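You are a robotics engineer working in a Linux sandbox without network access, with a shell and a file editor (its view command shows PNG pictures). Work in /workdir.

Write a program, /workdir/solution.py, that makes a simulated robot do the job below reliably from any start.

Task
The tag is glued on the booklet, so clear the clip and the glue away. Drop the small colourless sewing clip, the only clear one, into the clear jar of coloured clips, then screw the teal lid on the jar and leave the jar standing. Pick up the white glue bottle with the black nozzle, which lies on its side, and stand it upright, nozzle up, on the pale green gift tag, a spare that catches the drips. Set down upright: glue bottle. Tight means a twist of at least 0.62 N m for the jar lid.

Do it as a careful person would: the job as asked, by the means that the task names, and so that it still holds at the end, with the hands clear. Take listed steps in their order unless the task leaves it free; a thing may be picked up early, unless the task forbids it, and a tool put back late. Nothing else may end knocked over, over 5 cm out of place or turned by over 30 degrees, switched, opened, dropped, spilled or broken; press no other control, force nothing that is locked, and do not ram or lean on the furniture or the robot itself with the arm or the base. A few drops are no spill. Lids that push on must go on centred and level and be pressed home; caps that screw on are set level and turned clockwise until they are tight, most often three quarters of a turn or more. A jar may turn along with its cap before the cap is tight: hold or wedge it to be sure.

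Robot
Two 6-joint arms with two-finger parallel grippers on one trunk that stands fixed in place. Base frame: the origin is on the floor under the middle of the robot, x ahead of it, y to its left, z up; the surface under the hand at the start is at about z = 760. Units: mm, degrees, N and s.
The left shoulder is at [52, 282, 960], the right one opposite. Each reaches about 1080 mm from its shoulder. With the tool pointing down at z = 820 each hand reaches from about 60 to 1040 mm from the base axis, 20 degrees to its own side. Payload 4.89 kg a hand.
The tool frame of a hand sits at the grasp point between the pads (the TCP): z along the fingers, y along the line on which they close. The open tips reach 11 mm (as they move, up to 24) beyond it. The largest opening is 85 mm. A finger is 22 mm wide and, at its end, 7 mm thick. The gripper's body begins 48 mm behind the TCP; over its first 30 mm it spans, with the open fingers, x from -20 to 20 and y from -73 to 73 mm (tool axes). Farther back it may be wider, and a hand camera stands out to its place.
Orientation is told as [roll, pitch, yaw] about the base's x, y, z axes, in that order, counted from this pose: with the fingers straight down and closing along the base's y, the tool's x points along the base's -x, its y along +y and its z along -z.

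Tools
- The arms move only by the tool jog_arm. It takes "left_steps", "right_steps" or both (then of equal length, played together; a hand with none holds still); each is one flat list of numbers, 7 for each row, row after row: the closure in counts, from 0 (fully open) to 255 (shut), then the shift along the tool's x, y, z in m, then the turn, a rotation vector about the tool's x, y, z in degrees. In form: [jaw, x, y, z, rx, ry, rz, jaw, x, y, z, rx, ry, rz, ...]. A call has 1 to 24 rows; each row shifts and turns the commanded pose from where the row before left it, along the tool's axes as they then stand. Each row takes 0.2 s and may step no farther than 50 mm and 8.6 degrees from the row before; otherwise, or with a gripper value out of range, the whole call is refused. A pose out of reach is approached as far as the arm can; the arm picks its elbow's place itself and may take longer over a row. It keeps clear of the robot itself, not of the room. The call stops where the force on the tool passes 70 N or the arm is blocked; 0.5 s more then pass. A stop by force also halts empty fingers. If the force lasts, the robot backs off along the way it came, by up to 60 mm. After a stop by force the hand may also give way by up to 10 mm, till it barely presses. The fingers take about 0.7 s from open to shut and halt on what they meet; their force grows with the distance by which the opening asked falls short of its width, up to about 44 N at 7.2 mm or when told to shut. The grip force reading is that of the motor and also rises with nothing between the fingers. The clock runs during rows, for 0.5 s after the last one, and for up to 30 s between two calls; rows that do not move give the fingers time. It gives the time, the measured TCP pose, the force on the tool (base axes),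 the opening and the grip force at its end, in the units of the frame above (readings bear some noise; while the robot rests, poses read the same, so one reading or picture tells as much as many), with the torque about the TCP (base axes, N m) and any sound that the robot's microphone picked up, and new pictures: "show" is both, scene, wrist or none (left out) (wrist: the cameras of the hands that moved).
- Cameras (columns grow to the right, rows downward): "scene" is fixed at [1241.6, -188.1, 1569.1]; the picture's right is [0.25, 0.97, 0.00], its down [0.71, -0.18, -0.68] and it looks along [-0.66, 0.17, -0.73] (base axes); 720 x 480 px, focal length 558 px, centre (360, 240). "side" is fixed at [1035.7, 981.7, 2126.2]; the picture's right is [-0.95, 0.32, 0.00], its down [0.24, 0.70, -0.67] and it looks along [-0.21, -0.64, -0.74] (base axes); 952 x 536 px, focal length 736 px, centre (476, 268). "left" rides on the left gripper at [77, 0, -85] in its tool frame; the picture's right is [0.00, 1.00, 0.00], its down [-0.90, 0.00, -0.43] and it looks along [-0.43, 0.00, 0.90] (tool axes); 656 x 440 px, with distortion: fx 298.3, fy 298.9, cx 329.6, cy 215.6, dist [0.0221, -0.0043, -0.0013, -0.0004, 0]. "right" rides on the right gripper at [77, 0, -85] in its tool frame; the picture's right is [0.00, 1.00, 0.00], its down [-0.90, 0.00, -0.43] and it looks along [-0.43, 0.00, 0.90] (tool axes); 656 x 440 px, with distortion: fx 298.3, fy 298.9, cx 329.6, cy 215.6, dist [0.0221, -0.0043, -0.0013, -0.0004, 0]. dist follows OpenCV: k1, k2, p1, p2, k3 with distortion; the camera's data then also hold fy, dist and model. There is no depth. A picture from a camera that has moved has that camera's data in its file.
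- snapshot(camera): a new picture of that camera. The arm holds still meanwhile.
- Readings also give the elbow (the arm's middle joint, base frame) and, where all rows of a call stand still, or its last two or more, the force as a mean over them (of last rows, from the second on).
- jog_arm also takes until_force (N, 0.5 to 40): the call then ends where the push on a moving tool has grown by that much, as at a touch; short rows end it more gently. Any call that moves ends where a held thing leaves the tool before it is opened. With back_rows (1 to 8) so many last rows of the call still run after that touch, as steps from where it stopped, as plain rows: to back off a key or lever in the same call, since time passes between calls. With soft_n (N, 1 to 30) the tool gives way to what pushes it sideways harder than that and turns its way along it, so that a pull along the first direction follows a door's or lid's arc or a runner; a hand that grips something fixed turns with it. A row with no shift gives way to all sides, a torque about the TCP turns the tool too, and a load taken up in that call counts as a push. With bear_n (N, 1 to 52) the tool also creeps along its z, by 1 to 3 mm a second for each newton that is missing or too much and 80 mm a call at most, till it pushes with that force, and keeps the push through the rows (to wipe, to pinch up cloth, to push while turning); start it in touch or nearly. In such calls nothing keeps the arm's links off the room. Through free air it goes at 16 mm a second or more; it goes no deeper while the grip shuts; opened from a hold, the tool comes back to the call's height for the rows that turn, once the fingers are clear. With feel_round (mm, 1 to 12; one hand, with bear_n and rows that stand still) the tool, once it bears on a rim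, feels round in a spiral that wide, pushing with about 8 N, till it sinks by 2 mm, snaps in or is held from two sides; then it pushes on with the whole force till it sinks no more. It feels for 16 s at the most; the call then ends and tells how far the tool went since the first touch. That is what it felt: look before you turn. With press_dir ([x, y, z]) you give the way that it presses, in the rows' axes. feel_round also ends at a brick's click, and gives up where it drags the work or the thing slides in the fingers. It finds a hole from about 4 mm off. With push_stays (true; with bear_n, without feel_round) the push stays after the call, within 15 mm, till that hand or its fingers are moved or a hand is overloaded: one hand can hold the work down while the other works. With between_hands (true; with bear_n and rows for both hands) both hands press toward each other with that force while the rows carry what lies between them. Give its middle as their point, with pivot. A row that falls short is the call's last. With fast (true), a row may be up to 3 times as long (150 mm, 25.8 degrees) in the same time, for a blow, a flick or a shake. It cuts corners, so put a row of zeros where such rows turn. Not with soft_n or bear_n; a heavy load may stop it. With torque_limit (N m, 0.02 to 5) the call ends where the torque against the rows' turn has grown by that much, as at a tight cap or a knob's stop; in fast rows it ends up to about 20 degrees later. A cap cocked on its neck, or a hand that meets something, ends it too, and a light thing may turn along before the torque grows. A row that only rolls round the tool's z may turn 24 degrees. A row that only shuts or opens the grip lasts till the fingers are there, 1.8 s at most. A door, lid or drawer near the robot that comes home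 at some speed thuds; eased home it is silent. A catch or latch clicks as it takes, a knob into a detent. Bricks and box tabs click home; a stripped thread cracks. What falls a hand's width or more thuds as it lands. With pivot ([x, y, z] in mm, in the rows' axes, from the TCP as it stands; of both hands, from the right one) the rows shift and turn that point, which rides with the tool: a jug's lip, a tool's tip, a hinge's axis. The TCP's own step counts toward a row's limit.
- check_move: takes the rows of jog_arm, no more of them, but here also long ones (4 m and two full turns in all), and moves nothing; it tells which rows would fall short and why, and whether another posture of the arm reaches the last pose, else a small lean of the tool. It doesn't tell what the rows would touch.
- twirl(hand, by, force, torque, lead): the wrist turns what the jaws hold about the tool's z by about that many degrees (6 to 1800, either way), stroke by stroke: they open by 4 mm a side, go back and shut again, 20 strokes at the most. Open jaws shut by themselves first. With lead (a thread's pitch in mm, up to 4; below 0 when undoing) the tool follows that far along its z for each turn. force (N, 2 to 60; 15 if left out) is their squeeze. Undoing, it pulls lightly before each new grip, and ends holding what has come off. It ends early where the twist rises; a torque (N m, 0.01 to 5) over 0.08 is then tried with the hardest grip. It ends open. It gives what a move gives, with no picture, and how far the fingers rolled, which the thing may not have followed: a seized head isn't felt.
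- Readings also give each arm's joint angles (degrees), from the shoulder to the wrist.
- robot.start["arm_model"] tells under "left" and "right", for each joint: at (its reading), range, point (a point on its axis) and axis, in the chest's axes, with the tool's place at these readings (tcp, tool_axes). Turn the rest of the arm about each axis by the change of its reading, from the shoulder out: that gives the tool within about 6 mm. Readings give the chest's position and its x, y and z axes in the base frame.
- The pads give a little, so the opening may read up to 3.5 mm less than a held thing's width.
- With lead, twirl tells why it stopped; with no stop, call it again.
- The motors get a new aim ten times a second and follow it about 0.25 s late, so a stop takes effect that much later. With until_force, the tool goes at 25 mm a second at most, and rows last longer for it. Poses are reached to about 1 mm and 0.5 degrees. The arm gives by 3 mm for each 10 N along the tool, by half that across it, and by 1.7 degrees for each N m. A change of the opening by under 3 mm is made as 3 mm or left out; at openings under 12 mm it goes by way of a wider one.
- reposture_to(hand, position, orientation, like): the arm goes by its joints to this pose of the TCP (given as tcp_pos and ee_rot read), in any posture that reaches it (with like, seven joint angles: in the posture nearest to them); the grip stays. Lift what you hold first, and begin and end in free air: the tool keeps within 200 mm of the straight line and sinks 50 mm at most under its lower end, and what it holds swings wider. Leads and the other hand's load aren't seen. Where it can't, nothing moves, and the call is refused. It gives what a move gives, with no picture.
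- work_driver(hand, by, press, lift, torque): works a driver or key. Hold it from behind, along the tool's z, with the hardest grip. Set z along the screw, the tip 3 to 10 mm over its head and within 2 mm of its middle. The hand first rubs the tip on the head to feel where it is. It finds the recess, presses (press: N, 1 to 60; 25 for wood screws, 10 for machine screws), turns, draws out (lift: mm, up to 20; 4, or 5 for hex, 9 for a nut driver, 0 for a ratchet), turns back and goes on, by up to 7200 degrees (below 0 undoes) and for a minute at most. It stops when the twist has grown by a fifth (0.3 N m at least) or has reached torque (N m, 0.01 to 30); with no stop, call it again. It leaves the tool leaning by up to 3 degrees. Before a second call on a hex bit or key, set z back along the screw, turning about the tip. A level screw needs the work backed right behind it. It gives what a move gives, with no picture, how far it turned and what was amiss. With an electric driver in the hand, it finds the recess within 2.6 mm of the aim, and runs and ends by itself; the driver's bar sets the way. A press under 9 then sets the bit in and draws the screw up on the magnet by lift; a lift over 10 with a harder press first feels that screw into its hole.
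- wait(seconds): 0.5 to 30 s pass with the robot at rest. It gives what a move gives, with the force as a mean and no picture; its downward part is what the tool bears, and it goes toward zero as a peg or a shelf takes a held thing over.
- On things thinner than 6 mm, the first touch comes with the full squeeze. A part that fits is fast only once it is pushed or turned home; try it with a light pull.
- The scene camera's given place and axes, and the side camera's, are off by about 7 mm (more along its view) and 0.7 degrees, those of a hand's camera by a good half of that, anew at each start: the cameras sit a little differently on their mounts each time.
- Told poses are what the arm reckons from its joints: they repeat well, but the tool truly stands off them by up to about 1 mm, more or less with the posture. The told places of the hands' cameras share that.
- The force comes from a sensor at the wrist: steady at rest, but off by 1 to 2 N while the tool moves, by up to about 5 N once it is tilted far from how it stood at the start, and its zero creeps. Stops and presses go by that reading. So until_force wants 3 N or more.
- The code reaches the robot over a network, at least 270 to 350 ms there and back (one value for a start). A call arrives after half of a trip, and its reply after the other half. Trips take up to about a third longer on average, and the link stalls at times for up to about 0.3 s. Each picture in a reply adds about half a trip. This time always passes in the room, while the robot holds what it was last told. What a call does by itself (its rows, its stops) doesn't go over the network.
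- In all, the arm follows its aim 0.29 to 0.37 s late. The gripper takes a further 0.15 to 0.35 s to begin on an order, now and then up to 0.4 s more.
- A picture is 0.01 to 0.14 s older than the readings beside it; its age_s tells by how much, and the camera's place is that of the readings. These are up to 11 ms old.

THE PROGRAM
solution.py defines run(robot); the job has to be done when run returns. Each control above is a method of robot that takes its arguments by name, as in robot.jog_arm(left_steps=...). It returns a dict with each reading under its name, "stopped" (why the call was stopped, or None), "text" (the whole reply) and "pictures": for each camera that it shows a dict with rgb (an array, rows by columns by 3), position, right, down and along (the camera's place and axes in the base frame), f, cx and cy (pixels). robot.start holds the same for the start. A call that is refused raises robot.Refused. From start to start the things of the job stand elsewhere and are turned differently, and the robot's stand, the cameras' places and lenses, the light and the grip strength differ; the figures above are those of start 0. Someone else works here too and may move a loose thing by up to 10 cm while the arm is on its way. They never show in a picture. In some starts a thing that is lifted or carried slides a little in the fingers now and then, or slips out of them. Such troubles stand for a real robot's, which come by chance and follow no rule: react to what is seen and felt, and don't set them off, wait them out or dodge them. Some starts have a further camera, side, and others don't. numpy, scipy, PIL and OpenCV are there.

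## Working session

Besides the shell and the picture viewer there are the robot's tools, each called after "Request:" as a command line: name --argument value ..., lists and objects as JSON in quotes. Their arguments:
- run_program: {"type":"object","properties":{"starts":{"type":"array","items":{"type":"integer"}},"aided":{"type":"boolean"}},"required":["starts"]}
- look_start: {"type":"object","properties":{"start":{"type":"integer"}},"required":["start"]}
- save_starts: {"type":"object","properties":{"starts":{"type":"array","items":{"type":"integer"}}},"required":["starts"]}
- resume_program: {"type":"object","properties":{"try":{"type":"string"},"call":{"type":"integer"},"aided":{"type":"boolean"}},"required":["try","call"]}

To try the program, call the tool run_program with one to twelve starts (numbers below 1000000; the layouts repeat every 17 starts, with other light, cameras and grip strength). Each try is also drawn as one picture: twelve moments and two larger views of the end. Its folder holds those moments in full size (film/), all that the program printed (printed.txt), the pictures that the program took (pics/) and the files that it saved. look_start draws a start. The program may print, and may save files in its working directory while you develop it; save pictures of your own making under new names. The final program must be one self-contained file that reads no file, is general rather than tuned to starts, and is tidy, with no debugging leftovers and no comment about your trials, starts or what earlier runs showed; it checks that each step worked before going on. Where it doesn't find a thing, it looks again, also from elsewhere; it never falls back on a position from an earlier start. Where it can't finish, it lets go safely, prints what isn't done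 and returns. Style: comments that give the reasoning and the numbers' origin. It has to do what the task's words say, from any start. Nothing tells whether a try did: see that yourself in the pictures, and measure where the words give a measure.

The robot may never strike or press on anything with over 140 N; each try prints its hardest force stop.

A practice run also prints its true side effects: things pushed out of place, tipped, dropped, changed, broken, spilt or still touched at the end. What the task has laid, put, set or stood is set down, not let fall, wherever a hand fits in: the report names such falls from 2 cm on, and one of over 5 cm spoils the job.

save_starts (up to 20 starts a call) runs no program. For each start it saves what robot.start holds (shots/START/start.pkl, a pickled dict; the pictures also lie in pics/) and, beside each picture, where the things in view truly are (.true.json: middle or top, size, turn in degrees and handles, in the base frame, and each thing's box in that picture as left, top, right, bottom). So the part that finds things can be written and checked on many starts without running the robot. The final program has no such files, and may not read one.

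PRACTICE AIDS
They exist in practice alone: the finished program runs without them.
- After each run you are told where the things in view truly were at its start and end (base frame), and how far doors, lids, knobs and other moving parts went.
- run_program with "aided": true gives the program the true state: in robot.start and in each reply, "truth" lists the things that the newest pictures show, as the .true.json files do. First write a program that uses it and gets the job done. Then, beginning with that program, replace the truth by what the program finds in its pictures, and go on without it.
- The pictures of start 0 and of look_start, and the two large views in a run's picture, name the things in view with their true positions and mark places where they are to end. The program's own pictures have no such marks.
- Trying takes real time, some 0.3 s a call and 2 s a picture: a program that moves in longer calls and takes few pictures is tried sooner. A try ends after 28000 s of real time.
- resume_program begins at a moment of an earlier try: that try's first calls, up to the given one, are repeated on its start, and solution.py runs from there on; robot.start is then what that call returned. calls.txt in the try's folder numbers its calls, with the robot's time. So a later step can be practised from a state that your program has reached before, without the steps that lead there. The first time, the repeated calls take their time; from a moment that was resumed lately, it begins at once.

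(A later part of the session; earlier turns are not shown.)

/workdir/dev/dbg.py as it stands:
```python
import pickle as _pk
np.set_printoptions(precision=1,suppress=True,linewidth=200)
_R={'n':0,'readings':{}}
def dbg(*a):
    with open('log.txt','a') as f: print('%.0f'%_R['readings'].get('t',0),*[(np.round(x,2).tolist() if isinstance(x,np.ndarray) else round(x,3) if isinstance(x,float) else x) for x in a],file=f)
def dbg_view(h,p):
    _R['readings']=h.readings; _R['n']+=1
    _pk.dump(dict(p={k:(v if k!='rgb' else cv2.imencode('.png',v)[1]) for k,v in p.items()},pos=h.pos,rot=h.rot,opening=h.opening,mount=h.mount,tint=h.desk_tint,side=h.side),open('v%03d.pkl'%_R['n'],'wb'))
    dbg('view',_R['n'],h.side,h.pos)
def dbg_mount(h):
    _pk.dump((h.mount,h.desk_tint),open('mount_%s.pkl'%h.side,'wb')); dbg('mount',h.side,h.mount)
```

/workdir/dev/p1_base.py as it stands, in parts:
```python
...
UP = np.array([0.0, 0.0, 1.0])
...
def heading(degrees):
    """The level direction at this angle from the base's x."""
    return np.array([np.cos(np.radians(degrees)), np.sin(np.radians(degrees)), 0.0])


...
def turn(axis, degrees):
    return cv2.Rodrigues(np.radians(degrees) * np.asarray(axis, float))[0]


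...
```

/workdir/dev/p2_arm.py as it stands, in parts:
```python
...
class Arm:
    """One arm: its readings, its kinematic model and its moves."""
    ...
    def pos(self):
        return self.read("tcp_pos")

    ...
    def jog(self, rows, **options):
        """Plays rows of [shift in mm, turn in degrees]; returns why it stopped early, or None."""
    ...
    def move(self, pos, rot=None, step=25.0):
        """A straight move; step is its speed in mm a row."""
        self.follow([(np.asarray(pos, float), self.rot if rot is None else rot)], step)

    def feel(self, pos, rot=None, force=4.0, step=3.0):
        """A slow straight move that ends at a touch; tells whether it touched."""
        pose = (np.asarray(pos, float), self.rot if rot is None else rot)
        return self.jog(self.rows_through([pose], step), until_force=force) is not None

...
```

View /workdir/view/a.png

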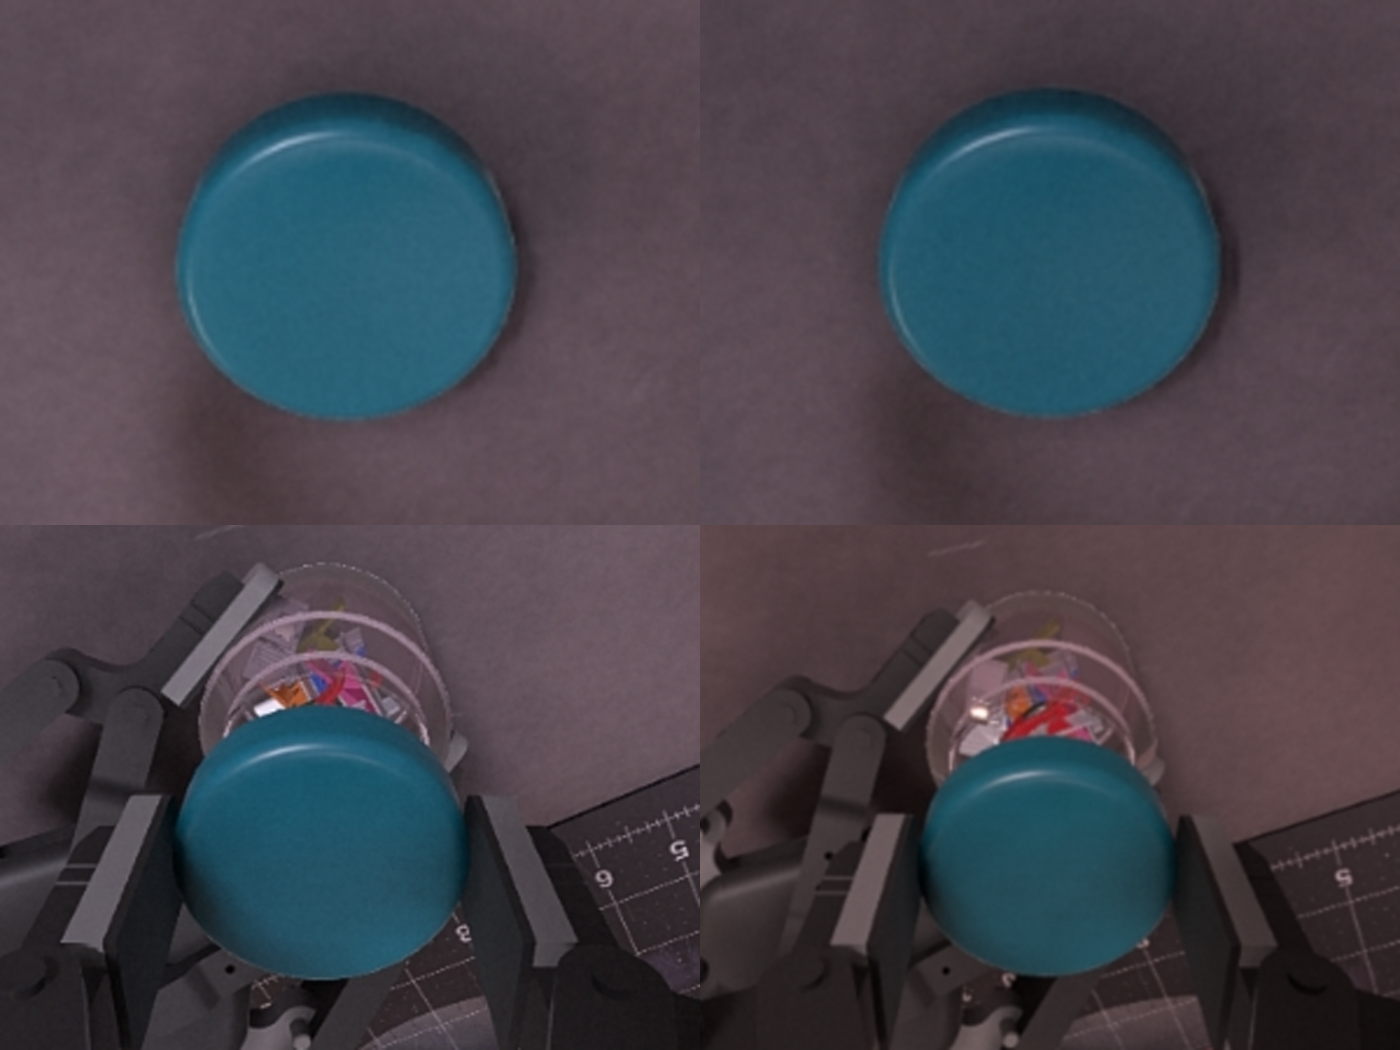

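```bash
cd /workdir; grep -n "" runs/017_start29/calls.txt | sed -n '1,3p;150,185p' | cut -c1-200; cat dev/e6.py | head -40
```

```text
1:1 2.1 s jog_arm
2:2 3.3 s jog_arm
3:3 5.1 s jog_arm
150:150 290.4 s jog_arm
151:151 293.4 s jog_arm
152:152 295.0 s jog_arm
153:153 296.4 s wait
154:154 296.8 s snapshot
155:155 298.9 s jog_arm
156:156 300.2 s jog_arm
157:157 302.4 s jog_arm
158:158 304.7 s jog_arm
159:159 306.5 s jog_arm
160:160 308.9 s jog_arm
161:161 310.3 s wait
162:162 310.7 s snapshot
163:163 312.3 s jog_arm
164:164 314.7 s jog_arm
165:165 331.4 s jog_arm
166:166 332.6 s jog_arm
167:167 333.9 s jog_arm
168:168 335.3 s wait
169:169 335.7 s snapshot
170:170 337.4 s jog_arm
171:171 339.8 s jog_arm
172:172 357.4 s jog_arm
173:173 358.6 s jog_arm
174:174 359.9 s jog_arm
175:175 361.0 s jog_arm
176:176 362.5 s wait
177:177 363.0 s snapshot
178:178 364.8 s jog_arm
179:179 367.0 s jog_arm
180:180 374.1 s jog_arm
181:181 375.4 s jog_arm
182:182 377.9 s jog_arm
183:183 379.7 s jog_arm
184:184 382.6 s jog_arm
185:185 384.2 s jog_arm
def run(robot):
    b=Bot(robot); print([k for k in robot.start.keys() if 'left' not in k and 'right' not in k])
    def p(tag): s=b.s; print(tag,s['left_tcp_pos'],s['left_ee_rot'],s['left_wrist_force'],s['left_opening'],s['t'],s['stopped'])
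    p('start')
    b.s=robot.jog_arm(left_steps=[57,0,0,0,0,0,0]);p('open')
    b.s=robot.wait(seconds=1);p('wait')
    b.s=robot.jog_arm(left_steps=[57,0,0,0,0,0,0]);p('still')
    b.s=robot.jog_arm(left_steps=[57,0,0,0,0,0,-7]*12);p('back')
    b.s=robot.wait(seconds=1);p('wait')
    b.s=robot.jog_arm(left_steps=[57,0,0,0,0,0,7]*12);p('forth')
    b.s=robot.jog_arm(left_steps=[57,0,0,0,0,0,-7]*12);p('back')
```

```bash
cd /workdir; cp solution.py dev/final_ctx4.py; cat dev/p1_base.py dev/dbg.py dev/p2_arm.py > solution.py; cat >> solution.py <<'E'
def run(robot):
    R=dict(robot.start); h=Arm(robot,R,'left'); h.closure=255
    def p(tag): print(tag,np.round(h.pos,1),R['left_ee_rot'],R['left_wrist_force'],R['left_wrist_torque'],h.opening,R['t'],str(R.get('stopped'))[:90], '|', R.get('sound'))
    p('start'); p0=h.pos; r0=h.rot
    for k in range(1,9):
        rot=r0@turn((0,0,1),-5*k)
        h.move(p0+3*UP,step=3); h.move(p0+3*UP,rot,step=3)
        h.feel(p0-9*UP,rot,step=2.0); p('touch %d'%(-5*k))
        if h.pos[2]<p0[2]-4: break
        h.jog([[0]*6]*2,bear_n=8,feel_round=3); p('  felt'); print('     ',R['text'][:0])
        if h.pos[2]<p0[2]-4: break
    print(R['text'])
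E
```

```text
(no output)
```

Request:
resume_program --try "017_start29" --call 164

```text
start 29: the program ran to its end; ended at 378 s after 16 calls; force stops 0; side effects: clip jar is still touched; clip jar/cap is still touched; picture: runs/018_start29/film.png
truly, at the start (base frame, mm): sewing clip middle [871.0, 45.0, 765.0], turned -96.0 degrees; clip jar middle [750.0, 30.0, 793.0], turned -90.0 degrees; glue bottle middle [951.0, 14.0, 782.0], turned 146.0 degrees; plain gift tag middle [589.0, -91.0, 760.0], turned -4.0 degrees; tag end middle [587.0, -118.0, 760.0], turned to 0.0 degrees (shut 0.0, open 80.0); jar lid middle [750.0, 160.0, 766.0], turned -90.0 degrees; clip jaw middle [749.0, 26.0, 789.0], turned to -0.0 degrees (shut 0.0, open 32.0); sewing clip middle [752.0, 28.0, 789.0], turned -90.0 degrees; clip jaw middle [752.0, 22.0, 779.0], turned to -0.0 degrees (shut 0.0, open 32.0); sewing clip middle [750.0, 38.0, 779.0], turned 0.0 degrees
truly, at the end (base frame, mm): sewing clip middle [733.0, 19.0, 767.0], turned 118.0 degrees; clip jar middle [748.0, 27.0, 793.0], turned -88.0 degrees; glue bottle middle [951.0, 14.0, 782.0], turned 146.0 degrees; plain gift tag middle [589.0, -91.0, 760.0], turned -4.0 degrees; sewing clip middle [754.0, 17.0, 789.0], turned -66.0 degrees; clip jaw middle [752.0, 14.0, 789.0], turned to -0.0 degrees (shut 0.0, open 32.0); sewing clip middle [754.0, 15.0, 779.0], turned 22.0 degrees; clip jaw middle [754.0, 32.0, 779.0], turned to -0.0 degrees (shut 0.0, open 32.0); jar lid middle [748.0, 27.0, 825.0], turned -53.0 degrees; clip jaw middle [757.0, 14.0, 779.0], turned to -0.0 degrees (shut 0.0, open 32.0); sewing clip middle [752.0, 34.0, 779.0], turned 4.0 degrees; sewing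 clip middle [747.0, 27.0, 769.0], turned 93.0 degrees; clip jaw middle [750.0, 30.0, 769.0], turned to -0.0 degrees (shut 0.0, open 32.0); sewing clip middle [741.0, 28.0, 769.0], turned -88.0 degrees; clip jaw middle [739.0, 26.0, 769.0], turned to -0.0 degrees (shut 0.0, open 32.0); clip jaw middle [761.0, 26.0, 769.0], turned to -0.0 degrees (shut 0.0, open 32.0)
truly, parts that move: tag end turns from 0 (shut) to 80 (open) degrees: 0 at the start, 0 to 0 on the way, 0 at the end; clip jaw turns from 0 (shut) to 32 (open) degrees: -0 at the start, -0 to -0 on the way, -0 at the end; clip jaw turns from 0 (shut) to 32 (open) degrees: -0 at the start, -0 to -0 on the way, -0 at the end; clip jaw turns from 0 (shut) to 32 (open) degrees: -0 at the start, -0 to -0 on the way, -0 at the end; clip jaw turns from 0 (shut) to 32 (open) degrees: -0 at the start, -0 to -0 on the way, -0 at the end; clip jaw turns from 0 (shut) to 32 (open) degrees: -0 at the start, -0 to -0 on the way, -0 at the end; clip jaw turns from 0 (shut) to 32 (open) degrees: -0 at the start, -0 to -0 on the way, -0 at the end; clip jaw turns from 0 (shut) to 32 (open) degrees: -0 at the start, -0 to -0 on the way, -0 at the end
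14.7 stopped in row 7 (left hand): the force on the tool changed by as much as was asked; the c | None
touch -5 [748.2  29.8 850.1] [0.1, -0.7, -23.2] [0.6, 0.5, 0.5] [-0.08, 0.08, 0.0] 50.3 319.0 stopped in row 5 (left hand): the force on the tool changed by as much as was asked; the c | None
  felt [746.1  28.4 850.5] [0.5, -1.2, -24.0] [0.3, 0.4, 0.9] [-0.08, 0.07, 0.0] 50.3 327.1 stopped in row 2 (left hand): it sank and bears again, or is held from two sides; the comm | None
      
touch -10 [748.7  29.6 850.4] [-0.2, -0.5, -18.0] [0.5, -0.2, 1.4] [0.01, 0.07, 0.01] 50.3 331.6 stopped in row 4 (left hand): the force on the tool changed by as much as was asked; the c | None
  felt [741.1  25.5 850.3] [0.4, -1.5, -19.7] [0.5, 0.4, 8.3] [0.1, 0.07, -0.01] 50.3 345.5 None | None
      
touch -15 [748.8  31.2 850.4] [0.1, -0.8, -13.1] [0.6, -0.5, 0.4] [0.06, 0.07, 0.0] 50.3 350.4 stopped in row 4 (left hand): the force on the tool changed by as much as was asked; the c | None
  felt [746.9  32.  850.3] [-0.1, -0.9, -13.2] [1.9, -1.9, 7.4] [-0.1, 0.23, 0.06] 50.3 367.9 None | None
      
touch -20 [748.9  29.4 850.3] [-0.2, -0.5, -8.1] [0.2, 0.1, 1.1] [-0.04, 0.07, 0.0] 50.3 372.3 stopped in row 3 (left hand): the force on the tool changed by as much as was asked; the c | None
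  felt [747.6  27.2 843.1] [0.4, -0.6, -8.1] [0.2, 1.3, 2.0] [-0.11, 0.04, 0.03] 50.3 378.2 stopped in row 2 (left hand): it sank and bears again, or is held from two sides; the comm | None
      
t: 378.2
left_tcp_pos: [747.6, 27.2, 843.1]
left_ee_rot: [0.4, -0.6, -8.1]
left_wrist_force: [0.2, 1.3, 2.0]
left_mean force: [0.3, 0.7, 7.4]
left_wrist_torque: [-0.11, 0.04, 0.03]
left_opening: 50.3
left_gripper_force: 29.4
left_joint angles: [20.2, 48.7, 0.0, 64.7, 114.0, 90.5, 12.0]
left_elbow: [357.1, 303.1, 1240.0]
right_tcp_pos: [749.8, 22.0, 789.8]
right_ee_rot: [1.3, 73.8, -68.5]
right_wrist_force: [-0.7, 1.7, 0.1]
right_mean force: [-0.82, 2.72, 0.11]
right_wrist_torque: [-0.02, 0.03, -0.09]
right_opening: 56.4
right_gripper_force: 28.6
right_joint angles: [6.6, 65.4, 0.0, 58.3, 84.8, 21.0, 48.8]
right_elbow: [443.0, -368.9, 1136.9]
left joints allow a turn about the tool's z of: [180.0, -160.0]
the left tool went since the first touch: [-1.5, -2.3, -7.1]
chest position: [-0.1, 0.0, 960.0]
chest axes: [[1.0, 0.0, 0.0001], [0.0, 1.0, 0.0], [-0.0001, 0.0, 1.0]]
stopped in row 2 (left hand): it sank and bears again, or is held from two sides; the commanded pose is now the measured one
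```

```bash
cd /workdir; tail -3 runs/018_start29/calls.txt; cat dev/p1_base.py dev/dbg.py dev/p2_arm.py > solution.py; cat >> solution.py <<'E'
def run(robot):
    R=dict(robot.start); h=Arm(robot,R,'left'); h.closure=255
    def p(tag): print(tag,np.round(h.pos-p0,1),R['left_ee_rot'],R['left_wrist_force'],R['left_wrist_torque'],h.opening)
    p0=h.pos; r0=h.rot; p('start')
    for k in range(0,22):
        rot=r0@turn((0,0,1),4*k)
        h.move(p0+11*UP,step=6); h.move(p0+11*UP,rot,step=3)
        h.feel(p0-1*UP,rot,step=2.0); p('touch %d'%(4*k))
E
```

```text
178 370.8 s jog_arm
179 372.3 s jog_arm
180 378.2 s jog_arm
```

Request:
resume_program --try "018_start29" --call 180

```text
start 29: the program ran to its end; ended at 476 s after 66 calls; force stops 0; side effects: clip jar is still touched; clip jar/cap is still touched; picture: runs/019_start29/film.png
truly, at the start (base frame, mm): sewing clip middle [871.0, 45.0, 765.0], turned -96.0 degrees; clip jar middle [750.0, 30.0, 793.0], turned -90.0 degrees; glue bottle middle [951.0, 14.0, 782.0], turned 146.0 degrees; plain gift tag middle [589.0, -91.0, 760.0], turned -4.0 degrees; tag end middle [587.0, -118.0, 760.0], turned to 0.0 degrees (shut 0.0, open 80.0); jar lid middle [750.0, 160.0, 766.0], turned -90.0 degrees; clip jaw middle [749.0, 26.0, 789.0], turned to -0.0 degrees (shut 0.0, open 32.0); sewing clip middle [752.0, 28.0, 789.0], turned -90.0 degrees; clip jaw middle [752.0, 22.0, 779.0], turned to -0.0 degrees (shut 0.0, open 32.0); sewing clip middle [750.0, 38.0, 779.0], turned 0.0 degrees
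truly, at the end (base frame, mm): sewing clip middle [733.0, 19.0, 767.0], turned 119.0 degrees; clip jar middle [748.0, 27.0, 793.0], turned -87.0 degrees; glue bottle middle [951.0, 14.0, 782.0], turned 146.0 degrees; plain gift tag middle [589.0, -91.0, 760.0], turned -4.0 degrees; sewing clip middle [754.0, 17.0, 789.0], turned -64.0 degrees; clip jaw middle [752.0, 14.0, 789.0], turned to -0.0 degrees (shut 0.0, open 32.0); sewing clip middle [755.0, 16.0, 779.0], turned 24.0 degrees; clip jaw middle [755.0, 32.0, 779.0], turned to -0.0 degrees (shut 0.0, open 32.0); jar lid middle [748.0, 27.0, 833.0], turned -137.0 degrees; clip jaw middle [758.0, 14.0, 779.0], turned to -0.0 degrees (shut 0.0, open 32.0); sewing clip middle [753.0, 34.0, 779.0], turned 5.0 degrees; sewing clip middle [748.0, 28.0, 769.0], turned 93.0 degrees; clip jaw middle [750.0, 30.0, 769.0], turned to -0.0 degrees (shut 0.0, open 32.0); sewing clip middle [741.0, 28.0, 769.0], turned -87.0 degrees; clip jaw middle [738.0, 26.0, 769.0], turned to -0.0 degrees (shut 0.0, open 32.0); clip jaw middle [762.0, 26.0, 769.0], turned to -0.0 degrees (shut 0.0, open 32.0)
truly, parts that move: tag end turns from 0 (shut) to 80 (open) degrees: 0 at the start, 0 to 0 on the way, 0 at the end; clip jaw turns from 0 (shut) to 32 (open) degrees: -0 at the start, -0 to -0 on the way, -0 at the end; clip jaw turns from 0 (shut) to 32 (open) degrees: -0 at the start, -0 to -0 on the way, -0 at the end; clip jaw turns from 0 (shut) to 32 (open) degrees: -0 at the start, -0 to -0 on the way, -0 at the end; clip jaw turns from 0 (shut) to 32 (open) degrees: -0 at the start, -0 to -0 on the way, -0 at the end; clip jaw turns from 0 (shut) to 32 (open) degrees: -0 at the start, -0 to -0 on the way, -0 at the end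; clip jaw turns from 0 (shut) to 32 (open) degrees: -0 at the start, -0 to -0 on the way, -0 at the end; clip jaw turns from 0 (shut) to 32 (open) degrees: -0 at the start, -0 to -0 on the way, -0 at the end
start [0. 0. 0.] [0.4, -0.6, -8.1] [0.2, 1.3, 2.0] [-0.11, 0.04, 0.03] 50.3
touch 0 [-0.4 -0.2  7.3] [0.0, -0.8, -8.1] [0.2, 0.2, 1.1] [-0.05, 0.06, 0.0] 50.3
touch 4 [0.1 0.1 0. ] [0.4, -0.5, -12.2] [1.2, -0.4, 2.4] [-0.08, 0.19, 0.01] 50.3
touch 8 [0.3 0.  7.3] [0.6, -0.5, -16.2] [0.3, 0.9, 1.4] [-0.15, 0.01, 0.0] 50.3
touch 12 [ 0.1 -0.1  7.2] [0.4, -0.5, -20.0] [0.4, 1.2, 1.3] [-0.18, 0.06, 0.0] 50.3
touch 16 [-0.4  0.   7.3] [0.4, -0.4, -24.3] [1.1, 0.3, 1.4] [-0.05, 0.16, 0.01] 50.3
touch 20 [-0.5 -0.1  7.5] [0.4, -0.5, -28.1] [0.1, 0.3, 1.5] [-0.02, 0.03, 0.0] 50.3
touch 24 [ 0.3 -0.1  7.5] [0.7, -0.2, -32.2] [0.4, 0.6, 1.5] [-0.08, 0.05, 0.0] 50.3
touch 28 [ 0.1 -0.3  7.4] [1.0, -0.4, -35.9] [-0.1, -0.1, 0.7] [0.01, -0.01, 0.0] 50.3
touch 32 [-0.4  0.2  7.4] [0.5, -0.2, -40.2] [0.7, 0.6, 1.4] [-0.07, 0.09, 0.0] 50.3
touch 36 [-0.6 -0.3  7.3] [0.9, -0.5, -44.1] [-0.1, 0.7, 0.3] [-0.09, 0.0, -0.01] 50.3
touch 40 [ 0.1 -0.3  7.3] [0.4, -0.3, -48.4] [-0.1, 0.1, 1.4] [0.02, -0.01, 0.0] 50.3
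touch 44 [-0.3  0.4  7.2] [0.9, 0.0, -51.8] [0.8, 0.8, 0.7] [-0.15, 0.11, 0.0] 50.3
touch 48 [ 0.5 -0.3  7.3] [0.7, -0.2, -56.5] [0.0, -0.1, 1.6] [0.0, 0.0, 0.0] 50.3
touch 52 [0.  0.2 7.4] [0.7, -0.2, -59.8] [0.0, -0.1, 1.7] [0.0, 0.04, 0.0] 50.3
touch 56 [ 0.1 -0.5  7.3] [0.7, -0.1, -64.1] [0.3, 0.2, 1.6] [-0.04, 0.04, 0.0] 50.3
touch 60 [-0.1  0.   7. ] [0.8, -0.1, -68.4] [-0.2, -0.2, 0.7] [0.0, -0.06, 0.0] 50.3
touch 64 [-0.2  0.2  0. ] [0.7, -0.1, -72.5] [0.9, 0.6, 2.6] [-0.16, 0.26, 0.01] 50.3
touch 68 [0.  0.5 7.4] [0.8, 0.3, -75.9] [-0.1, 0.2, 2.0] [-0.04, -0.02, 0.0] 50.3
touch 72 [-0.4 -0.5  7.1] [0.7, 0.3, -80.1] [0.7, 0.6, 1.0] [-0.1, 0.1, 0.0] 50.3
touch 76 [-0.6 -0.3  7. ] [0.7, 0.2, -84.3] [0.5, 0.7, 1.4] [-0.1, 0.09, 0.0] 50.3
touch 80 [-0.6 -0.3  7.3] [0.7, 0.2, -88.0] [0.3, 0.7, 1.1] [-0.11, 0.07, 0.0] 50.3
touch 84 [ 0.2 -0.3  7.5] [0.6, 0.6, -92.2] [0.4, 0.4, 1.3] [-0.05, 0.04, 0.0] 50.3
```

```bash
cd /workdir; cut -c1-150 runs/019_start29/printed.txt
```

```text
start [0. 0. 0.] [0.4, -0.6, -8.1] [0.2, 1.3, 2.0] [-0.11, 0.04, 0.03] 50.3
touch 0 [-0.4 -0.2  7.3] [0.0, -0.8, -8.1] [0.2, 0.2, 1.1] [-0.05, 0.06, 0.0] 50.3
touch 4 [0.1 0.1 0. ] [0.4, -0.5, -12.2] [1.2, -0.4, 2.4] [-0.08, 0.19, 0.01] 50.3
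touch 8 [0.3 0.  7.3] [0.6, -0.5, -16.2] [0.3, 0.9, 1.4] [-0.15, 0.01, 0.0] 50.3
touch 12 [ 0.1 -0.1  7.2] [0.4, -0.5, -20.0] [0.4, 1.2, 1.3] [-0.18, 0.06, 0.0] 50.3
touch 16 [-0.4  0.   7.3] [0.4, -0.4, -24.3] [1.1, 0.3, 1.4] [-0.05, 0.16, 0.01] 50.3
touch 20 [-0.5 -0.1  7.5] [0.4, -0.5, -28.1] [0.1, 0.3, 1.5] [-0.02, 0.03, 0.0] 50.3
touch 24 [ 0.3 -0.1  7.5] [0.7, -0.2, -32.2] [0.4, 0.6, 1.5] [-0.08, 0.05, 0.0] 50.3
touch 28 [ 0.1 -0.3  7.4] [1.0, -0.4, -35.9] [-0.1, -0.1, 0.7] [0.01, -0.01, 0.0] 50.3
touch 32 [-0.4  0.2  7.4] [0.5, -0.2, -40.2] [0.7, 0.6, 1.4] [-0.07, 0.09, 0.0] 50.3
touch 36 [-0.6 -0.3  7.3] [0.9, -0.5, -44.1] [-0.1, 0.7, 0.3] [-0.09, 0.0, -0.01] 50.3
touch 40 [ 0.1 -0.3  7.3] [0.4, -0.3, -48.4] [-0.1, 0.1, 1.4] [0.02, -0.01, 0.0] 50.3
touch 44 [-0.3  0.4  7.2] [0.9, 0.0, -51.8] [0.8, 0.8, 0.7] [-0.15, 0.11, 0.0] 50.3
touch 48 [ 0.5 -0.3  7.3] [0.7, -0.2, -56.5] [0.0, -0.1, 1.6] [0.0, 0.0, 0.0] 50.3
touch 52 [0.  0.2 7.4] [0.7, -0.2, -59.8] [0.0, -0.1, 1.7] [0.0, 0.04, 0.0] 50.3
touch 56 [ 0.1 -0.5  7.3] [0.7, -0.1, -64.1] [0.3, 0.2, 1.6] [-0.04, 0.04, 0.0] 50.3
touch 60 [-0.1  0.   7. ] [0.8, -0.1, -68.4] [-0.2, -0.2, 0.7] [0.0, -0.06, 0.0] 50.3
touch 64 [-0.2  0.2  0. ] [0.7, -0.1, -72.5] [0.9, 0.6, 2.6] [-0.16, 0.26, 0.01] 50.3
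touch 68 [0.  0.5 7.4] [0.8, 0.3, -75.9] [-0.1, 0.2, 2.0] [-0.04, -0.02, 0.0] 50.3
touch 72 [-0.4 -0.5  7.1] [0.7, 0.3, -80.1] [0.7, 0.6, 1.0] [-0.1, 0.1, 0.0] 50.3
touch 76 [-0.6 -0.3  7. ] [0.7, 0.2, -84.3] [0.5, 0.7, 1.4] [-0.1, 0.09, 0.0] 50.3
touch 80 [-0.6 -0.3  7.3] [0.7, 0.2, -88.0] [0.3, 0.7, 1.1] [-0.11, 0.07, 0.0] 50.3
touch 84 [ 0.2 -0.3  7.5] [0.6, 0.6, -92.2] [0.4, 0.4, 1.3] [-0.05, 0.04, 0.0] 50.3
```

```bash
cd /workdir
cat dev/p1_base.py dev/dbg.py dev/p2_arm.py > solution.py; cat >> solution.py <<'E'
def run(robot):
    R=dict(robot.start); h=Arm(robot,R,'left'); h.closure=255
    def p(tag): print(tag,np.round(h.pos+h.rot@foot-seat,1),R['left_ee_rot'],R['left_wrist_force'],R['left_wrist_torque'],h.opening,str(R['stopped'])[:60])
    foot=np.array([0,0,24.]); r0=h.rot; seat=h.pos+h.rot@foot; p('start')
    rng=np.random.default_rng(1)
    for k in range(10):
        yaw=rng.uniform(10,50); err=rng.uniform(0.5,2)*heading(rng.uniform(0,360))
        rot=r0@turn((0,0,1),yaw)
        h.move(h.pos+(15+seat[2]+24-h.pos[2])*UP,step=6)
        tilted=rot@turn((0,1,0),6)
        aim=seat+7*UP+err-3*rot[:,0]-tilted@foot
        h.move(aim+7*UP,tilted,step=5)
        h.feel(aim-9*UP,tilted,step=2.0); print('--- yaw',round(yaw),'err',err); p('touch')
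        h.jog([[0.75,0,0,0,0,0]]*6,bear_n=8,pivot=list(foot)); p('hooked')
        h.jog([[0,0,0,0,-1,0]]*4,bear_n=8,pivot=list(foot)); p('levelled')
        for i in range(3):
            h.jog([[0,0,0,0,0,-2]]*8,bear_n=8); p('turned')
            if (h.pos+h.rot@foot-seat)[2]<2: break
E
```

```text
(no output)
```

Request:
resume_program --try "018_start29" --call 180

```text
start 29: the program ran to its end; ended at 550 s after 80 calls; force stops 0; side effects: clip jar is still touched; clip jar/cap is still touched; picture: runs/020_start29/film.png
truly, at the start (base frame, mm): sewing clip middle [871.0, 45.0, 765.0], turned -96.0 degrees; clip jar middle [750.0, 30.0, 793.0], turned -90.0 degrees; glue bottle middle [951.0, 14.0, 782.0], turned 146.0 degrees; plain gift tag middle [589.0, -91.0, 760.0], turned -4.0 degrees; tag end middle [587.0, -118.0, 760.0], turned to 0.0 degrees (shut 0.0, open 80.0); jar lid middle [750.0, 160.0, 766.0], turned -90.0 degrees; clip jaw middle [749.0, 26.0, 789.0], turned to -0.0 degrees (shut 0.0, open 32.0); sewing clip middle [752.0, 28.0, 789.0], turned -90.0 degrees; clip jaw middle [752.0, 22.0, 779.0], turned to -0.0 degrees (shut 0.0, open 32.0); sewing clip middle [750.0, 38.0, 779.0], turned 0.0 degrees
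truly, at the end (base frame, mm): sewing clip middle [735.0, 17.0, 767.0], turned 124.0 degrees; clip jar middle [748.0, 26.0, 793.0], turned -82.0 degrees; glue bottle middle [951.0, 14.0, 782.0], turned 146.0 degrees; plain gift tag middle [589.0, -91.0, 760.0], turned -4.0 degrees; sewing clip middle [756.0, 17.0, 789.0], turned -59.0 degrees; clip jaw middle [754.0, 14.0, 789.0], turned to -0.0 degrees (shut 0.0, open 32.0); jar lid middle [751.0, 29.0, 832.0], turned -92.0 degrees; sewing clip middle [758.0, 16.0, 779.0], turned 30.0 degrees; clip jaw middle [757.0, 32.0, 779.0], turned to -0.0 degrees (shut 0.0, open 32.0); clip jaw middle [760.0, 15.0, 778.0], turned to -0.0 degrees (shut 0.0, open 32.0); sewing clip middle [754.0, 34.0, 779.0], turned 10.0 degrees; sewing clip middle [748.0, 27.0, 769.0], turned 98.0 degrees; clip jaw middle [750.0, 29.0, 769.0], turned to -0.0 degrees (shut 0.0, open 32.0); sewing clip middle [741.0, 26.0, 769.0], turned -82.0 degrees; clip jaw middle [739.0, 24.0, 769.0], turned to -0.0 degrees (shut 0.0, open 32.0); clip jaw middle [764.0, 26.0, 769.0], turned to -0.0 degrees (shut 0.0, open 32.0)
truly, parts that move: tag end turns from 0 (shut) to 80 (open) degrees: 0 at the start, 0 to 0 on the way, 0 at the end; clip jaw turns from 0 (shut) to 32 (open) degrees: -0 at the start, -0 to -0 on the way, -0 at the end; clip jaw turns from 0 (shut) to 32 (open) degrees: -0 at the start, -0 to -0 on the way, -0 at the end; clip jaw turns from 0 (shut) to 32 (open) degrees: -0 at the start, -0 to -0 on the way, -0 at the end; clip jaw turns from 0 (shut) to 32 (open) degrees: -0 at the start, -0 to -0 on the way, -0 at the end; clip jaw turns from 0 (shut) to 32 (open) degrees: -0 at the start, -0 to -0 on the way, -0 at the end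; clip jaw turns from 0 (shut) to 32 (open) degrees: -0 at the start, -0 to -0 on the way, -0 at the end; clip jaw turns from 0 (shut) to 32 (open) degrees: -0 at the start, -0 to -0 on the way, -0 at the end
] 50.3 None
turned [-2.2  0.7  4.4] [0.6, 1.6, -22.3] [-1.2, -0.7, 6.3] [-0.13, 0.19, -1.03] 51.3 None
turned [-2.5  0.7  2.8] [1.1, 1.2, -5.5] [-1.5, -2.0, 6.7] [-0.12, 0.13, -0.61] 51.3 None
turned [-4.4 -0.3  2.2] [0.8, 0.5, 9.2] [-9.3, 0.2, 8.4] [-0.38, -0.16, -1.3] 51.3 None
--- yaw 18 err [ 0.  -0.9  0. ]
touch [ 3.4 -1.9  2.7] [0.4, 5.3, -26.1] [0.2, -0.1, 1.7] [0.01, 0.01, 0.0] 51.3 stopped in row 8 (left hand): the force on the tool changed 
hooked [ 0.4 -0.1  2.6] [0.8, 5.2, -26.3] [3.6, -0.3, 6.8] [0.1, -0.12, -0.08] 51.3 None
levelled [-0.1  0.2  2.5] [0.6, 1.3, -26.3] [1.1, -0.5, 7.4] [0.13, -0.05, -0.04] 51.3 None
turned [-0.5 -0.   2.6] [0.8, 1.1, -10.3] [1.2, -0.5, 9.2] [0.04, -0.02, -0.06] 51.3 None
turned [-2.6 -1.3  2.5] [1.3, 0.2, 4.9] [-8.1, -0.8, 9.5] [0.29, -0.56, -0.57] 51.3 None
turned [-1.5 -0.1  2.2] [0.9, 0.5, 21.6] [-1.6, 2.8, 6.3] [-0.36, -0.22, -0.09] 51.3 None
--- yaw 21 err [ 1.2 -0.1  0. ]
touch [ 4.  -1.8  2.2] [0.8, 5.6, -29.3] [-0.2, -0.7, 1.8] [0.08, -0.02, -0.01] 51.3 stopped in row 9 (left hand): the force on the tool changed 
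hooked [ 0.9 -0.5  2.3] [0.6, 5.1, -29.2] [2.8, -2.3, 6.4] [-0.12, 0.01, 0.05] 51.3 None
levelled [0.1 0.7 1.9] [0.8, 1.2, -29.3] [1.7, -1.0, 8.0] [-0.1, -0.02, 0.0] 51.3 None
turned [-0.5  1.   1.8] [0.8, 0.9, -13.3] [0.4, -1.1, 6.1] [-0.07, 0.09, -0.02] 51.3 None
--- yaw 48 err [-1.5 -0.4  0. ]
touch [ 0.3 -2.8  2.3] [0.6, 5.7, -56.6] [0.3, 0.1, 1.9] [0.0, 0.01, 0.01] 51.3 stopped in row 9 (left hand): the force on the tool changed 
hooked [-1.  -0.   2.3] [1.0, 5.4, -56.8] [2.3, -2.6, 6.8] [0.04, -0.16, -0.09] 51.3 None
levelled [-1.4  1.   2.1] [1.0, 1.8, -56.5] [2.2, -0.4, 8.2] [0.06, -0.1, -0.05] 51.3 None
turned [-1.9  0.4  2. ] [1.4, 1.0, -40.6] [0.6, -2.7, 8.7] [0.07, -0.15, -0.07] 51.3 None
turned [-2.6  0.9  1.9] [1.5, 1.3, -24.7] [1.3, 0.1, 7.6] [-0.06, 0.15, -0.01] 51.3 None
--- yaw 21 err [ 0.7 -0.1  0. ]
touch [ 2.8 -1.4  2.2] [0.4, 5.7, -28.9] [0.3, 0.4, 2.5] [-0.02, 0.03, 0.01] 51.3 stopped in row 9 (left hand): the force on the tool changed 
hooked [0.4 0.3 2. ] [0.4, 5.2, -29.2] [2.8, -2.1, 7.8] [-0.27, 0.02, 0.08] 51.3 None
levelled [0.1 0.6 2. ] [0.8, 1.3, -29.4] [2.1, -1.3, 7.2] [0.02, 0.04, -0.01] 51.3 None
turned [-0.8  0.5  2. ] [1.0, 1.0, -13.5] [-0.1, 0.3, 7.9] [-0.07, 0.09, -0.02] 51.3 None
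turned [-2.  -0.1  2.2] [1.1, 0.4, 2.0] [-5.9, -1.7, 8.4] [-0.02, -0.4, -0.41] 51.3 None
turned [-0.7  0.5  1.9] [1.0, 0.3, 18.5] [-3.7, 2.0, 8.7] [-0.35, -0.18, -0.15] 51.3 None
```

```bash
cd /workdir; cut -c1-150 runs/020_start29/printed.txt | head -30
```

```text
start [0. 0. 0.] [0.4, -0.6, -8.1] [0.2, 1.3, 2.0] [-0.11, 0.04, 0.03] 50.3 stopped in row 2 (left hand): it sank and bears again, or is
--- yaw 30 err [1.2 1.5 0. ]
touch [ 4.  -0.4  8.6] [0.4, 5.7, -38.6] [0.0, 0.5, 1.4] [-0.09, -0.02, 0.02] 50.3 stopped in row 5 (left hand): the force on the tool changed 
hooked [1.2 1.3 8.7] [0.5, 5.0, -38.3] [3.5, -2.5, 6.2] [-0.16, -0.03, 0.05] 50.3 None
levelled [0.8 1.1 7.8] [0.5, 1.1, -38.3] [3.5, -3.0, 5.6] [-0.18, -0.01, 0.03] 50.3 None
turned [-0.1  1.   7.6] [0.6, 0.8, -22.6] [0.6, -3.5, 7.6] [-0.2, -0.1, -0.09] 50.3 None
turned [-0.4  1.   0.2] [0.8, 0.8, -6.9] [2.3, -4.1, 2.5] [-0.18, 0.01, -0.17] 50.3 None
--- yaw 48 err [-0.9  0.4  0. ]
touch [ 0.8 -1.9  7.5] [0.9, 5.7, -56.0] [0.0, 0.1, 1.9] [-0.02, 0.03, 0.01] 50.3 stopped in row 7 (left hand): the force on the tool changed 
hooked [-0.3  0.5  7.3] [1.1, 5.7, -56.2] [3.0, -3.8, 4.7] [-0.03, -0.13, -0.04] 50.3 None
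levelled [-0.7  0.4  7.4] [0.9, 1.5, -56.2] [3.4, -4.2, 8.2] [-0.13, -0.09, 0.02] 50.3 None
turned [-1.3  1.2  0.3] [1.2, 1.3, -40.1] [3.3, -2.4, -1.3] [-0.09, -0.06, -0.09] 50.3 None
--- yaw 43 err [-1.1 -0.3  0. ]
touch [ 1.2 -2.3  7.8] [0.8, 5.8, -51.1] [0.3, 0.3, 1.4] [-0.07, 0.07, 0.02] 50.3 stopped in row 6 (left hand): the force on the tool changed 
hooked [-0.8  0.1  7.6] [1.2, 5.4, -51.2] [3.6, -3.0, 6.6] [0.02, -0.18, -0.06] 50.3 None
levelled [-1.   0.9  7.4] [0.9, 1.5, -51.1] [3.7, -1.1, 7.3] [0.07, -0.12, 0.01] 50.3 None
turned [-1.7  1.4  3.9] [1.3, 1.1, -35.5] [4.7, -1.0, 1.5] [-0.1, -0.06, -0.13] 50.3 None
turned [-2.5  0.9  2.7] [1.3, 1.3, -20.8] [1.6, -1.0, 6.1] [-0.06, 0.02, -0.92] 51.7 None
turned [-2.7  0.8  1.4] [1.5, 0.7, -3.8] [-1.3, -0.8, 6.2] [-0.14, 0.06, -0.43] 50.7 None
--- yaw 11 err [-1.6 -0.4  0. ]
touch [ 1.8 -1.1  5.6] [0.6, 5.4, -19.2] [0.2, 0.8, 1.7] [-0.08, 0.08, 0.02] 50.7 stopped in row 8 (left hand): the force on the tool changed 
hooked [-0.9 -0.1  5.6] [0.9, 4.9, -19.3] [3.3, -0.1, 6.8] [0.01, -0.11, -0.07] 50.7 None
levelled [-1.7 -0.1  5.2] [0.7, 1.4, -19.4] [1.9, 0.6, 7.6] [0.08, -0.02, -0.03] 50.7 None
turned [-1.5  1.2  5. ] [1.0, 1.3, -3.2] [1.7, 1.5, 7.5] [0.08, 0.12, -0.05] 50.7 None
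turned [-2.3  0.4  5.2] [0.6, 0.7, 12.6] [-2.6, 2.8, 8.1] [-0.18, -0.03, -0.08] 50.7 None
turned [-2.7  0.6  5.2] [1.0, 0.7, 28.6] [-2.8, 3.0, 8.0] [-0.21, 0.0, -0.11] 50.7 None
--- yaw 23 err [-0.6  1.6  0. ]
touch [ 1.9 -0.4  5.2] [0.7, 5.9, -31.3] [0.2, 0.3, 1.4] [-0.05, 0.02, 0.01] 50.7 stopped in row 6 (left hand): the force on the tool changed 
hooked [-0.5  1.5  5.2] [0.4, 5.3, -31.2] [3.0, -1.9, 7.3] [-0.17, 0.01, 0.08] 50.7 None
levelled [-1.1  1.4  5. ] [0.8, 1.7, -31.2] [1.8, -1.4, 7.1] [0.0, 0.08, 0.0] 50.7 None
```

```bash
cd /workdir; cat dev/p1_base.py dev/dbg.py dev/p2_arm.py > solution.py; cat >> solution.py <<'E'
def run(robot):
    R=dict(robot.start); h=Arm(robot,R,'left'); h.closure=255
    def z(): return (h.pos+h.rot@foot-seat)[2]
    def p(tag): print(tag,np.round(h.pos+h.rot@foot-seat,1),R['left_ee_rot'],R['left_wrist_force'],R['left_wrist_torque'][2],h.opening,str(R['stopped'])[:20])
    foot=np.array([0,0,24.]); r0=h.rot; seat=h.pos+h.rot@foot; p('start')
    rng=np.random.default_rng(2); still=[0]*6
    for k in range(14):
        yaw=rng.uniform(10,50); err=rng.uniform(1,2.5)*heading(rng.uniform(0,360))
        rot=r0@turn((0,0,1),yaw)
        h.move(h.pos+(15+seat[2]+24-h.pos[2])*UP,step=6)
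        tilted=rot@turn((0,1,0),6)
        aim=seat+7*UP+err-3*rot[:,0]-tilted@foot
        h.move(aim+7*UP,tilted,step=5)
        h.feel(aim-9*UP,tilted,step=2.0); z0=z(); print('--- yaw',round(yaw),'err',rot.T@err,'touch',round(z0,1))
        h.jog([[0.75,0,0,0,0,0]]*6+[[0,0,0,0,-1.5,0]]*3+[still],bear_n=8,pivot=list(foot)); p('hooked')
        zs=[]
        for i in range(14):
            if z()<z0-3: break
            h.jog([[0,0,0,0,0,-3],still],bear_n=8); zs.append(round(z(),1))
        print('  ',len(zs),zs[-4:]); p('turned')
        h.jog([[-0.6,0,0,0,-0.75,0]]*2+[still]*3,bear_n=8,pivot=list(foot)); p('level ')
E
```

```text
(no output)
```

Request:
resume_program --try "018_start29" --call 180

```text
start 29: the program ran to its end; ended at 711 s after 200 calls; force stops 0; side effects: clip jar is still touched; clip jar/cap is still touched; picture: runs/021_start29/film.png
truly, at the start (base frame, mm): sewing clip middle [871.0, 45.0, 765.0], turned -96.0 degrees; clip jar middle [750.0, 30.0, 793.0], turned -90.0 degrees; glue bottle middle [951.0, 14.0, 782.0], turned 146.0 degrees; plain gift tag middle [589.0, -91.0, 760.0], turned -4.0 degrees; tag end middle [587.0, -118.0, 760.0], turned to 0.0 degrees (shut 0.0, open 80.0); jar lid middle [750.0, 160.0, 766.0], turned -90.0 degrees; clip jaw middle [749.0, 26.0, 789.0], turned to -0.0 degrees (shut 0.0, open 32.0); sewing clip middle [752.0, 28.0, 789.0], turned -90.0 degrees; clip jaw middle [752.0, 22.0, 779.0], turned to -0.0 degrees (shut 0.0, open 32.0); sewing clip middle [750.0, 38.0, 779.0], turned 0.0 degrees
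truly, at the end (base frame, mm): sewing clip middle [735.0, 16.0, 767.0], turned 124.0 degrees; clip jar middle [749.0, 26.0, 793.0], turned -82.0 degrees; glue bottle middle [951.0, 14.0, 782.0], turned 146.0 degrees; plain gift tag middle [589.0, -91.0, 760.0], turned -4.0 degrees; sewing clip middle [755.0, 16.0, 789.0], turned -63.0 degrees; clip jaw middle [754.0, 14.0, 789.0], turned to -0.0 degrees (shut 0.0, open 32.0); sewing clip middle [756.0, 16.0, 779.0], turned 31.0 degrees; jar lid middle [749.0, 26.0, 826.0], turned -82.0 degrees; clip jaw middle [757.0, 31.0, 779.0], turned to -0.0 degrees (shut 0.0, open 32.0); clip jaw middle [759.0, 15.0, 779.0], turned to -0.0 degrees (shut 0.0, open 32.0); sewing clip middle [755.0, 34.0, 779.0], turned 9.0 degrees; sewing clip middle [748.0, 27.0, 769.0], turned 98.0 degrees; clip jaw middle [750.0, 29.0, 769.0], turned to -0.0 degrees (shut 0.0, open 32.0); sewing clip middle [741.0, 26.0, 769.0], turned -83.0 degrees; clip jaw middle [739.0, 24.0, 769.0], turned to -0.0 degrees (shut 0.0, open 32.0); clip jaw middle [763.0, 25.0, 769.0], turned to -0.0 degrees (shut 0.0, open 32.0)
truly, parts that move: tag end turns from 0 (shut) to 80 (open) degrees: 0 at the start, 0 to 0 on the way, 0 at the end; clip jaw turns from 0 (shut) to 32 (open) degrees: -0 at the start, -0 to -0 on the way, -0 at the end; clip jaw turns from 0 (shut) to 32 (open) degrees: -0 at the start, -0 to -0 on the way, -0 at the end; clip jaw turns from 0 (shut) to 32 (open) degrees: -0 at the start, -0 to -0 on the way, -0 at the end; clip jaw turns from 0 (shut) to 32 (open) degrees: -0 at the start, -0 to -0 on the way, -0 at the end; clip jaw turns from 0 (shut) to 32 (open) degrees: -0 at the start, -0 to -0 on the way, -0 at the end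; clip jaw turns from 0 (shut) to 32 (open) degrees: -0 at the start, -0 to -0 on the way, -0 at the end; clip jaw turns from 0 (shut) to 32 (open) degrees: -0 at the start, -0 to -0 on the way, -0 at the end
 1 [np.float64(3.1)]
turned [-1.7  1.3  3.1] [0.9, 0.8, -31.0] [1.0, -2.0, 1.4] 0.0 52.0 None
level  [-1.2  0.9 -0.4] [0.6, -0.8, -30.6] [0.8, -2.8, 7.4] -0.01 52.0 None
--- yaw 30 err [-1.7 -1.6 -0. ] touch 7.0
hooked [-0.3 -2.   6.7] [0.7, 0.8, -38.5] [1.3, -0.8, 7.9] -0.03 52.0 None
   14 [np.float64(6.6), np.float64(6.5), np.float64(6.3), np.float64(6.4)]
turned [-0.9 -1.8  6.4] [1.5, -0.5, 2.4] [-1.8, 0.9, 8.1] -0.63 52.0 None
level  [-1.  -2.   6.4] [1.5, -1.3, 2.6] [-4.0, 1.0, 7.1] -0.45 52.0 None
--- yaw 23 err [ 2.2 -0.8 -0. ] touch 6.2
hooked [-1.6  1.   3.3] [0.5, 0.8, -30.3] [3.5, -1.9, 5.6] 0.04 52.0 None
   1 [np.float64(0.7)]
turned [-2.1  1.4  0.7] [0.5, 0.6, -27.8] [3.0, -2.4, 3.8] -0.01 52.0 None
level  [-1.6  0.9 -0.6] [0.5, -0.4, -27.9] [0.5, -1.2, 7.9] 0.0 52.0 None
--- yaw 38 err [-0.1  1.2  0. ] touch 6.9
hooked [0.4 0.5 6.5] [0.5, 0.8, -45.7] [1.4, -2.5, 9.2] -0.01 52.0 None
   6 [np.float64(6.3), np.float64(6.2), np.float64(6.1), np.float64(3.0)]
turned [-0.7  1.5  3. ] [1.0, 0.9, -28.0] [-0.6, -2.4, 0.7] 0.0 52.0 None
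level  [-0.3  0.4 -0.6] [0.9, -0.4, -28.1] [-4.4, -1.1, 7.3] -0.05 52.0 None
--- yaw 18 err [-0.  -2.3 -0. ] touch 7.6
hooked [-2.1 -1.5  6.5] [0.8, 1.0, -26.1] [0.7, -0.3, 7.4] -0.01 52.0 None
   14 [np.float64(6.6), np.float64(6.8), np.float64(6.7), np.float64(6.2)]
turned [-3.3 -1.3  6.2] [0.6, 0.1, 15.9] [-2.8, 0.9, 6.7] -0.1 52.0 None
level  [-1.8 -1.4  6.3] [0.5, -1.3, 15.9] [-1.4, 1.0, 7.5] -0.05 52.0 None
--- yaw 44 err [ 1.9 -0.6 -0. ] touch 6.3
hooked [-1.5  1.4  5.3] [0.8, 1.1, -52.0] [2.7, -4.1, 7.3] -0.02 52.0 None
   9 [np.float64(4.0), np.float64(3.9), np.float64(3.5), np.float64(3.3)]
turned [-4.1  1.8  3.3] [1.0, 0.8, -27.6] [-4.3, -1.8, 7.5] -1.32 50.3 None
level  [-3.5  1.1  3.5] [1.3, -0.2, -27.3] [-5.1, -0.2, 7.3] -1.25 50.3 None
--- yaw 31 err [-1.9 -0.4  0. ] touch 4.0
hooked [ 1.  -1.4  4.1] [0.5, 1.1, -38.8] [2.2, -2.6, 7.2] -0.01 50.3 None
   14 [np.float64(4.2), np.float64(4.0), np.float64(4.1), np.float64(4.5)]
turned [-0.7 -1.2  4.5] [1.2, 0.0, 2.1] [-6.3, -0.5, 9.7] -0.54 50.3 None
level  [-0.3 -1.1  4.4] [1.1, -1.3, 2.5] [-5.3, -1.0, 7.6] -0.4 50.3 None
--- yaw 28 err [ 0.5 -2.3 -0. ] touch 5.9
hooked [-1.7 -0.6  4.8] [1.1, 0.5, -35.6] [3.6, -0.4, 9.0] -0.05 50.3 None
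   10 [np.float64(4.6), np.float64(4.6), np.float64(3.7), np.float64(0.1)]
turned [-3.3 -0.5  0.1] [1.1, 0.6, -5.8] [1.4, -1.3, 1.7] -0.01 50.3 None
level  [-2.8 -0.9 -1.1] [1.1, -1.2, -5.5] [-1.1, 0.9, 6.5] 0.0 50.3 None
```

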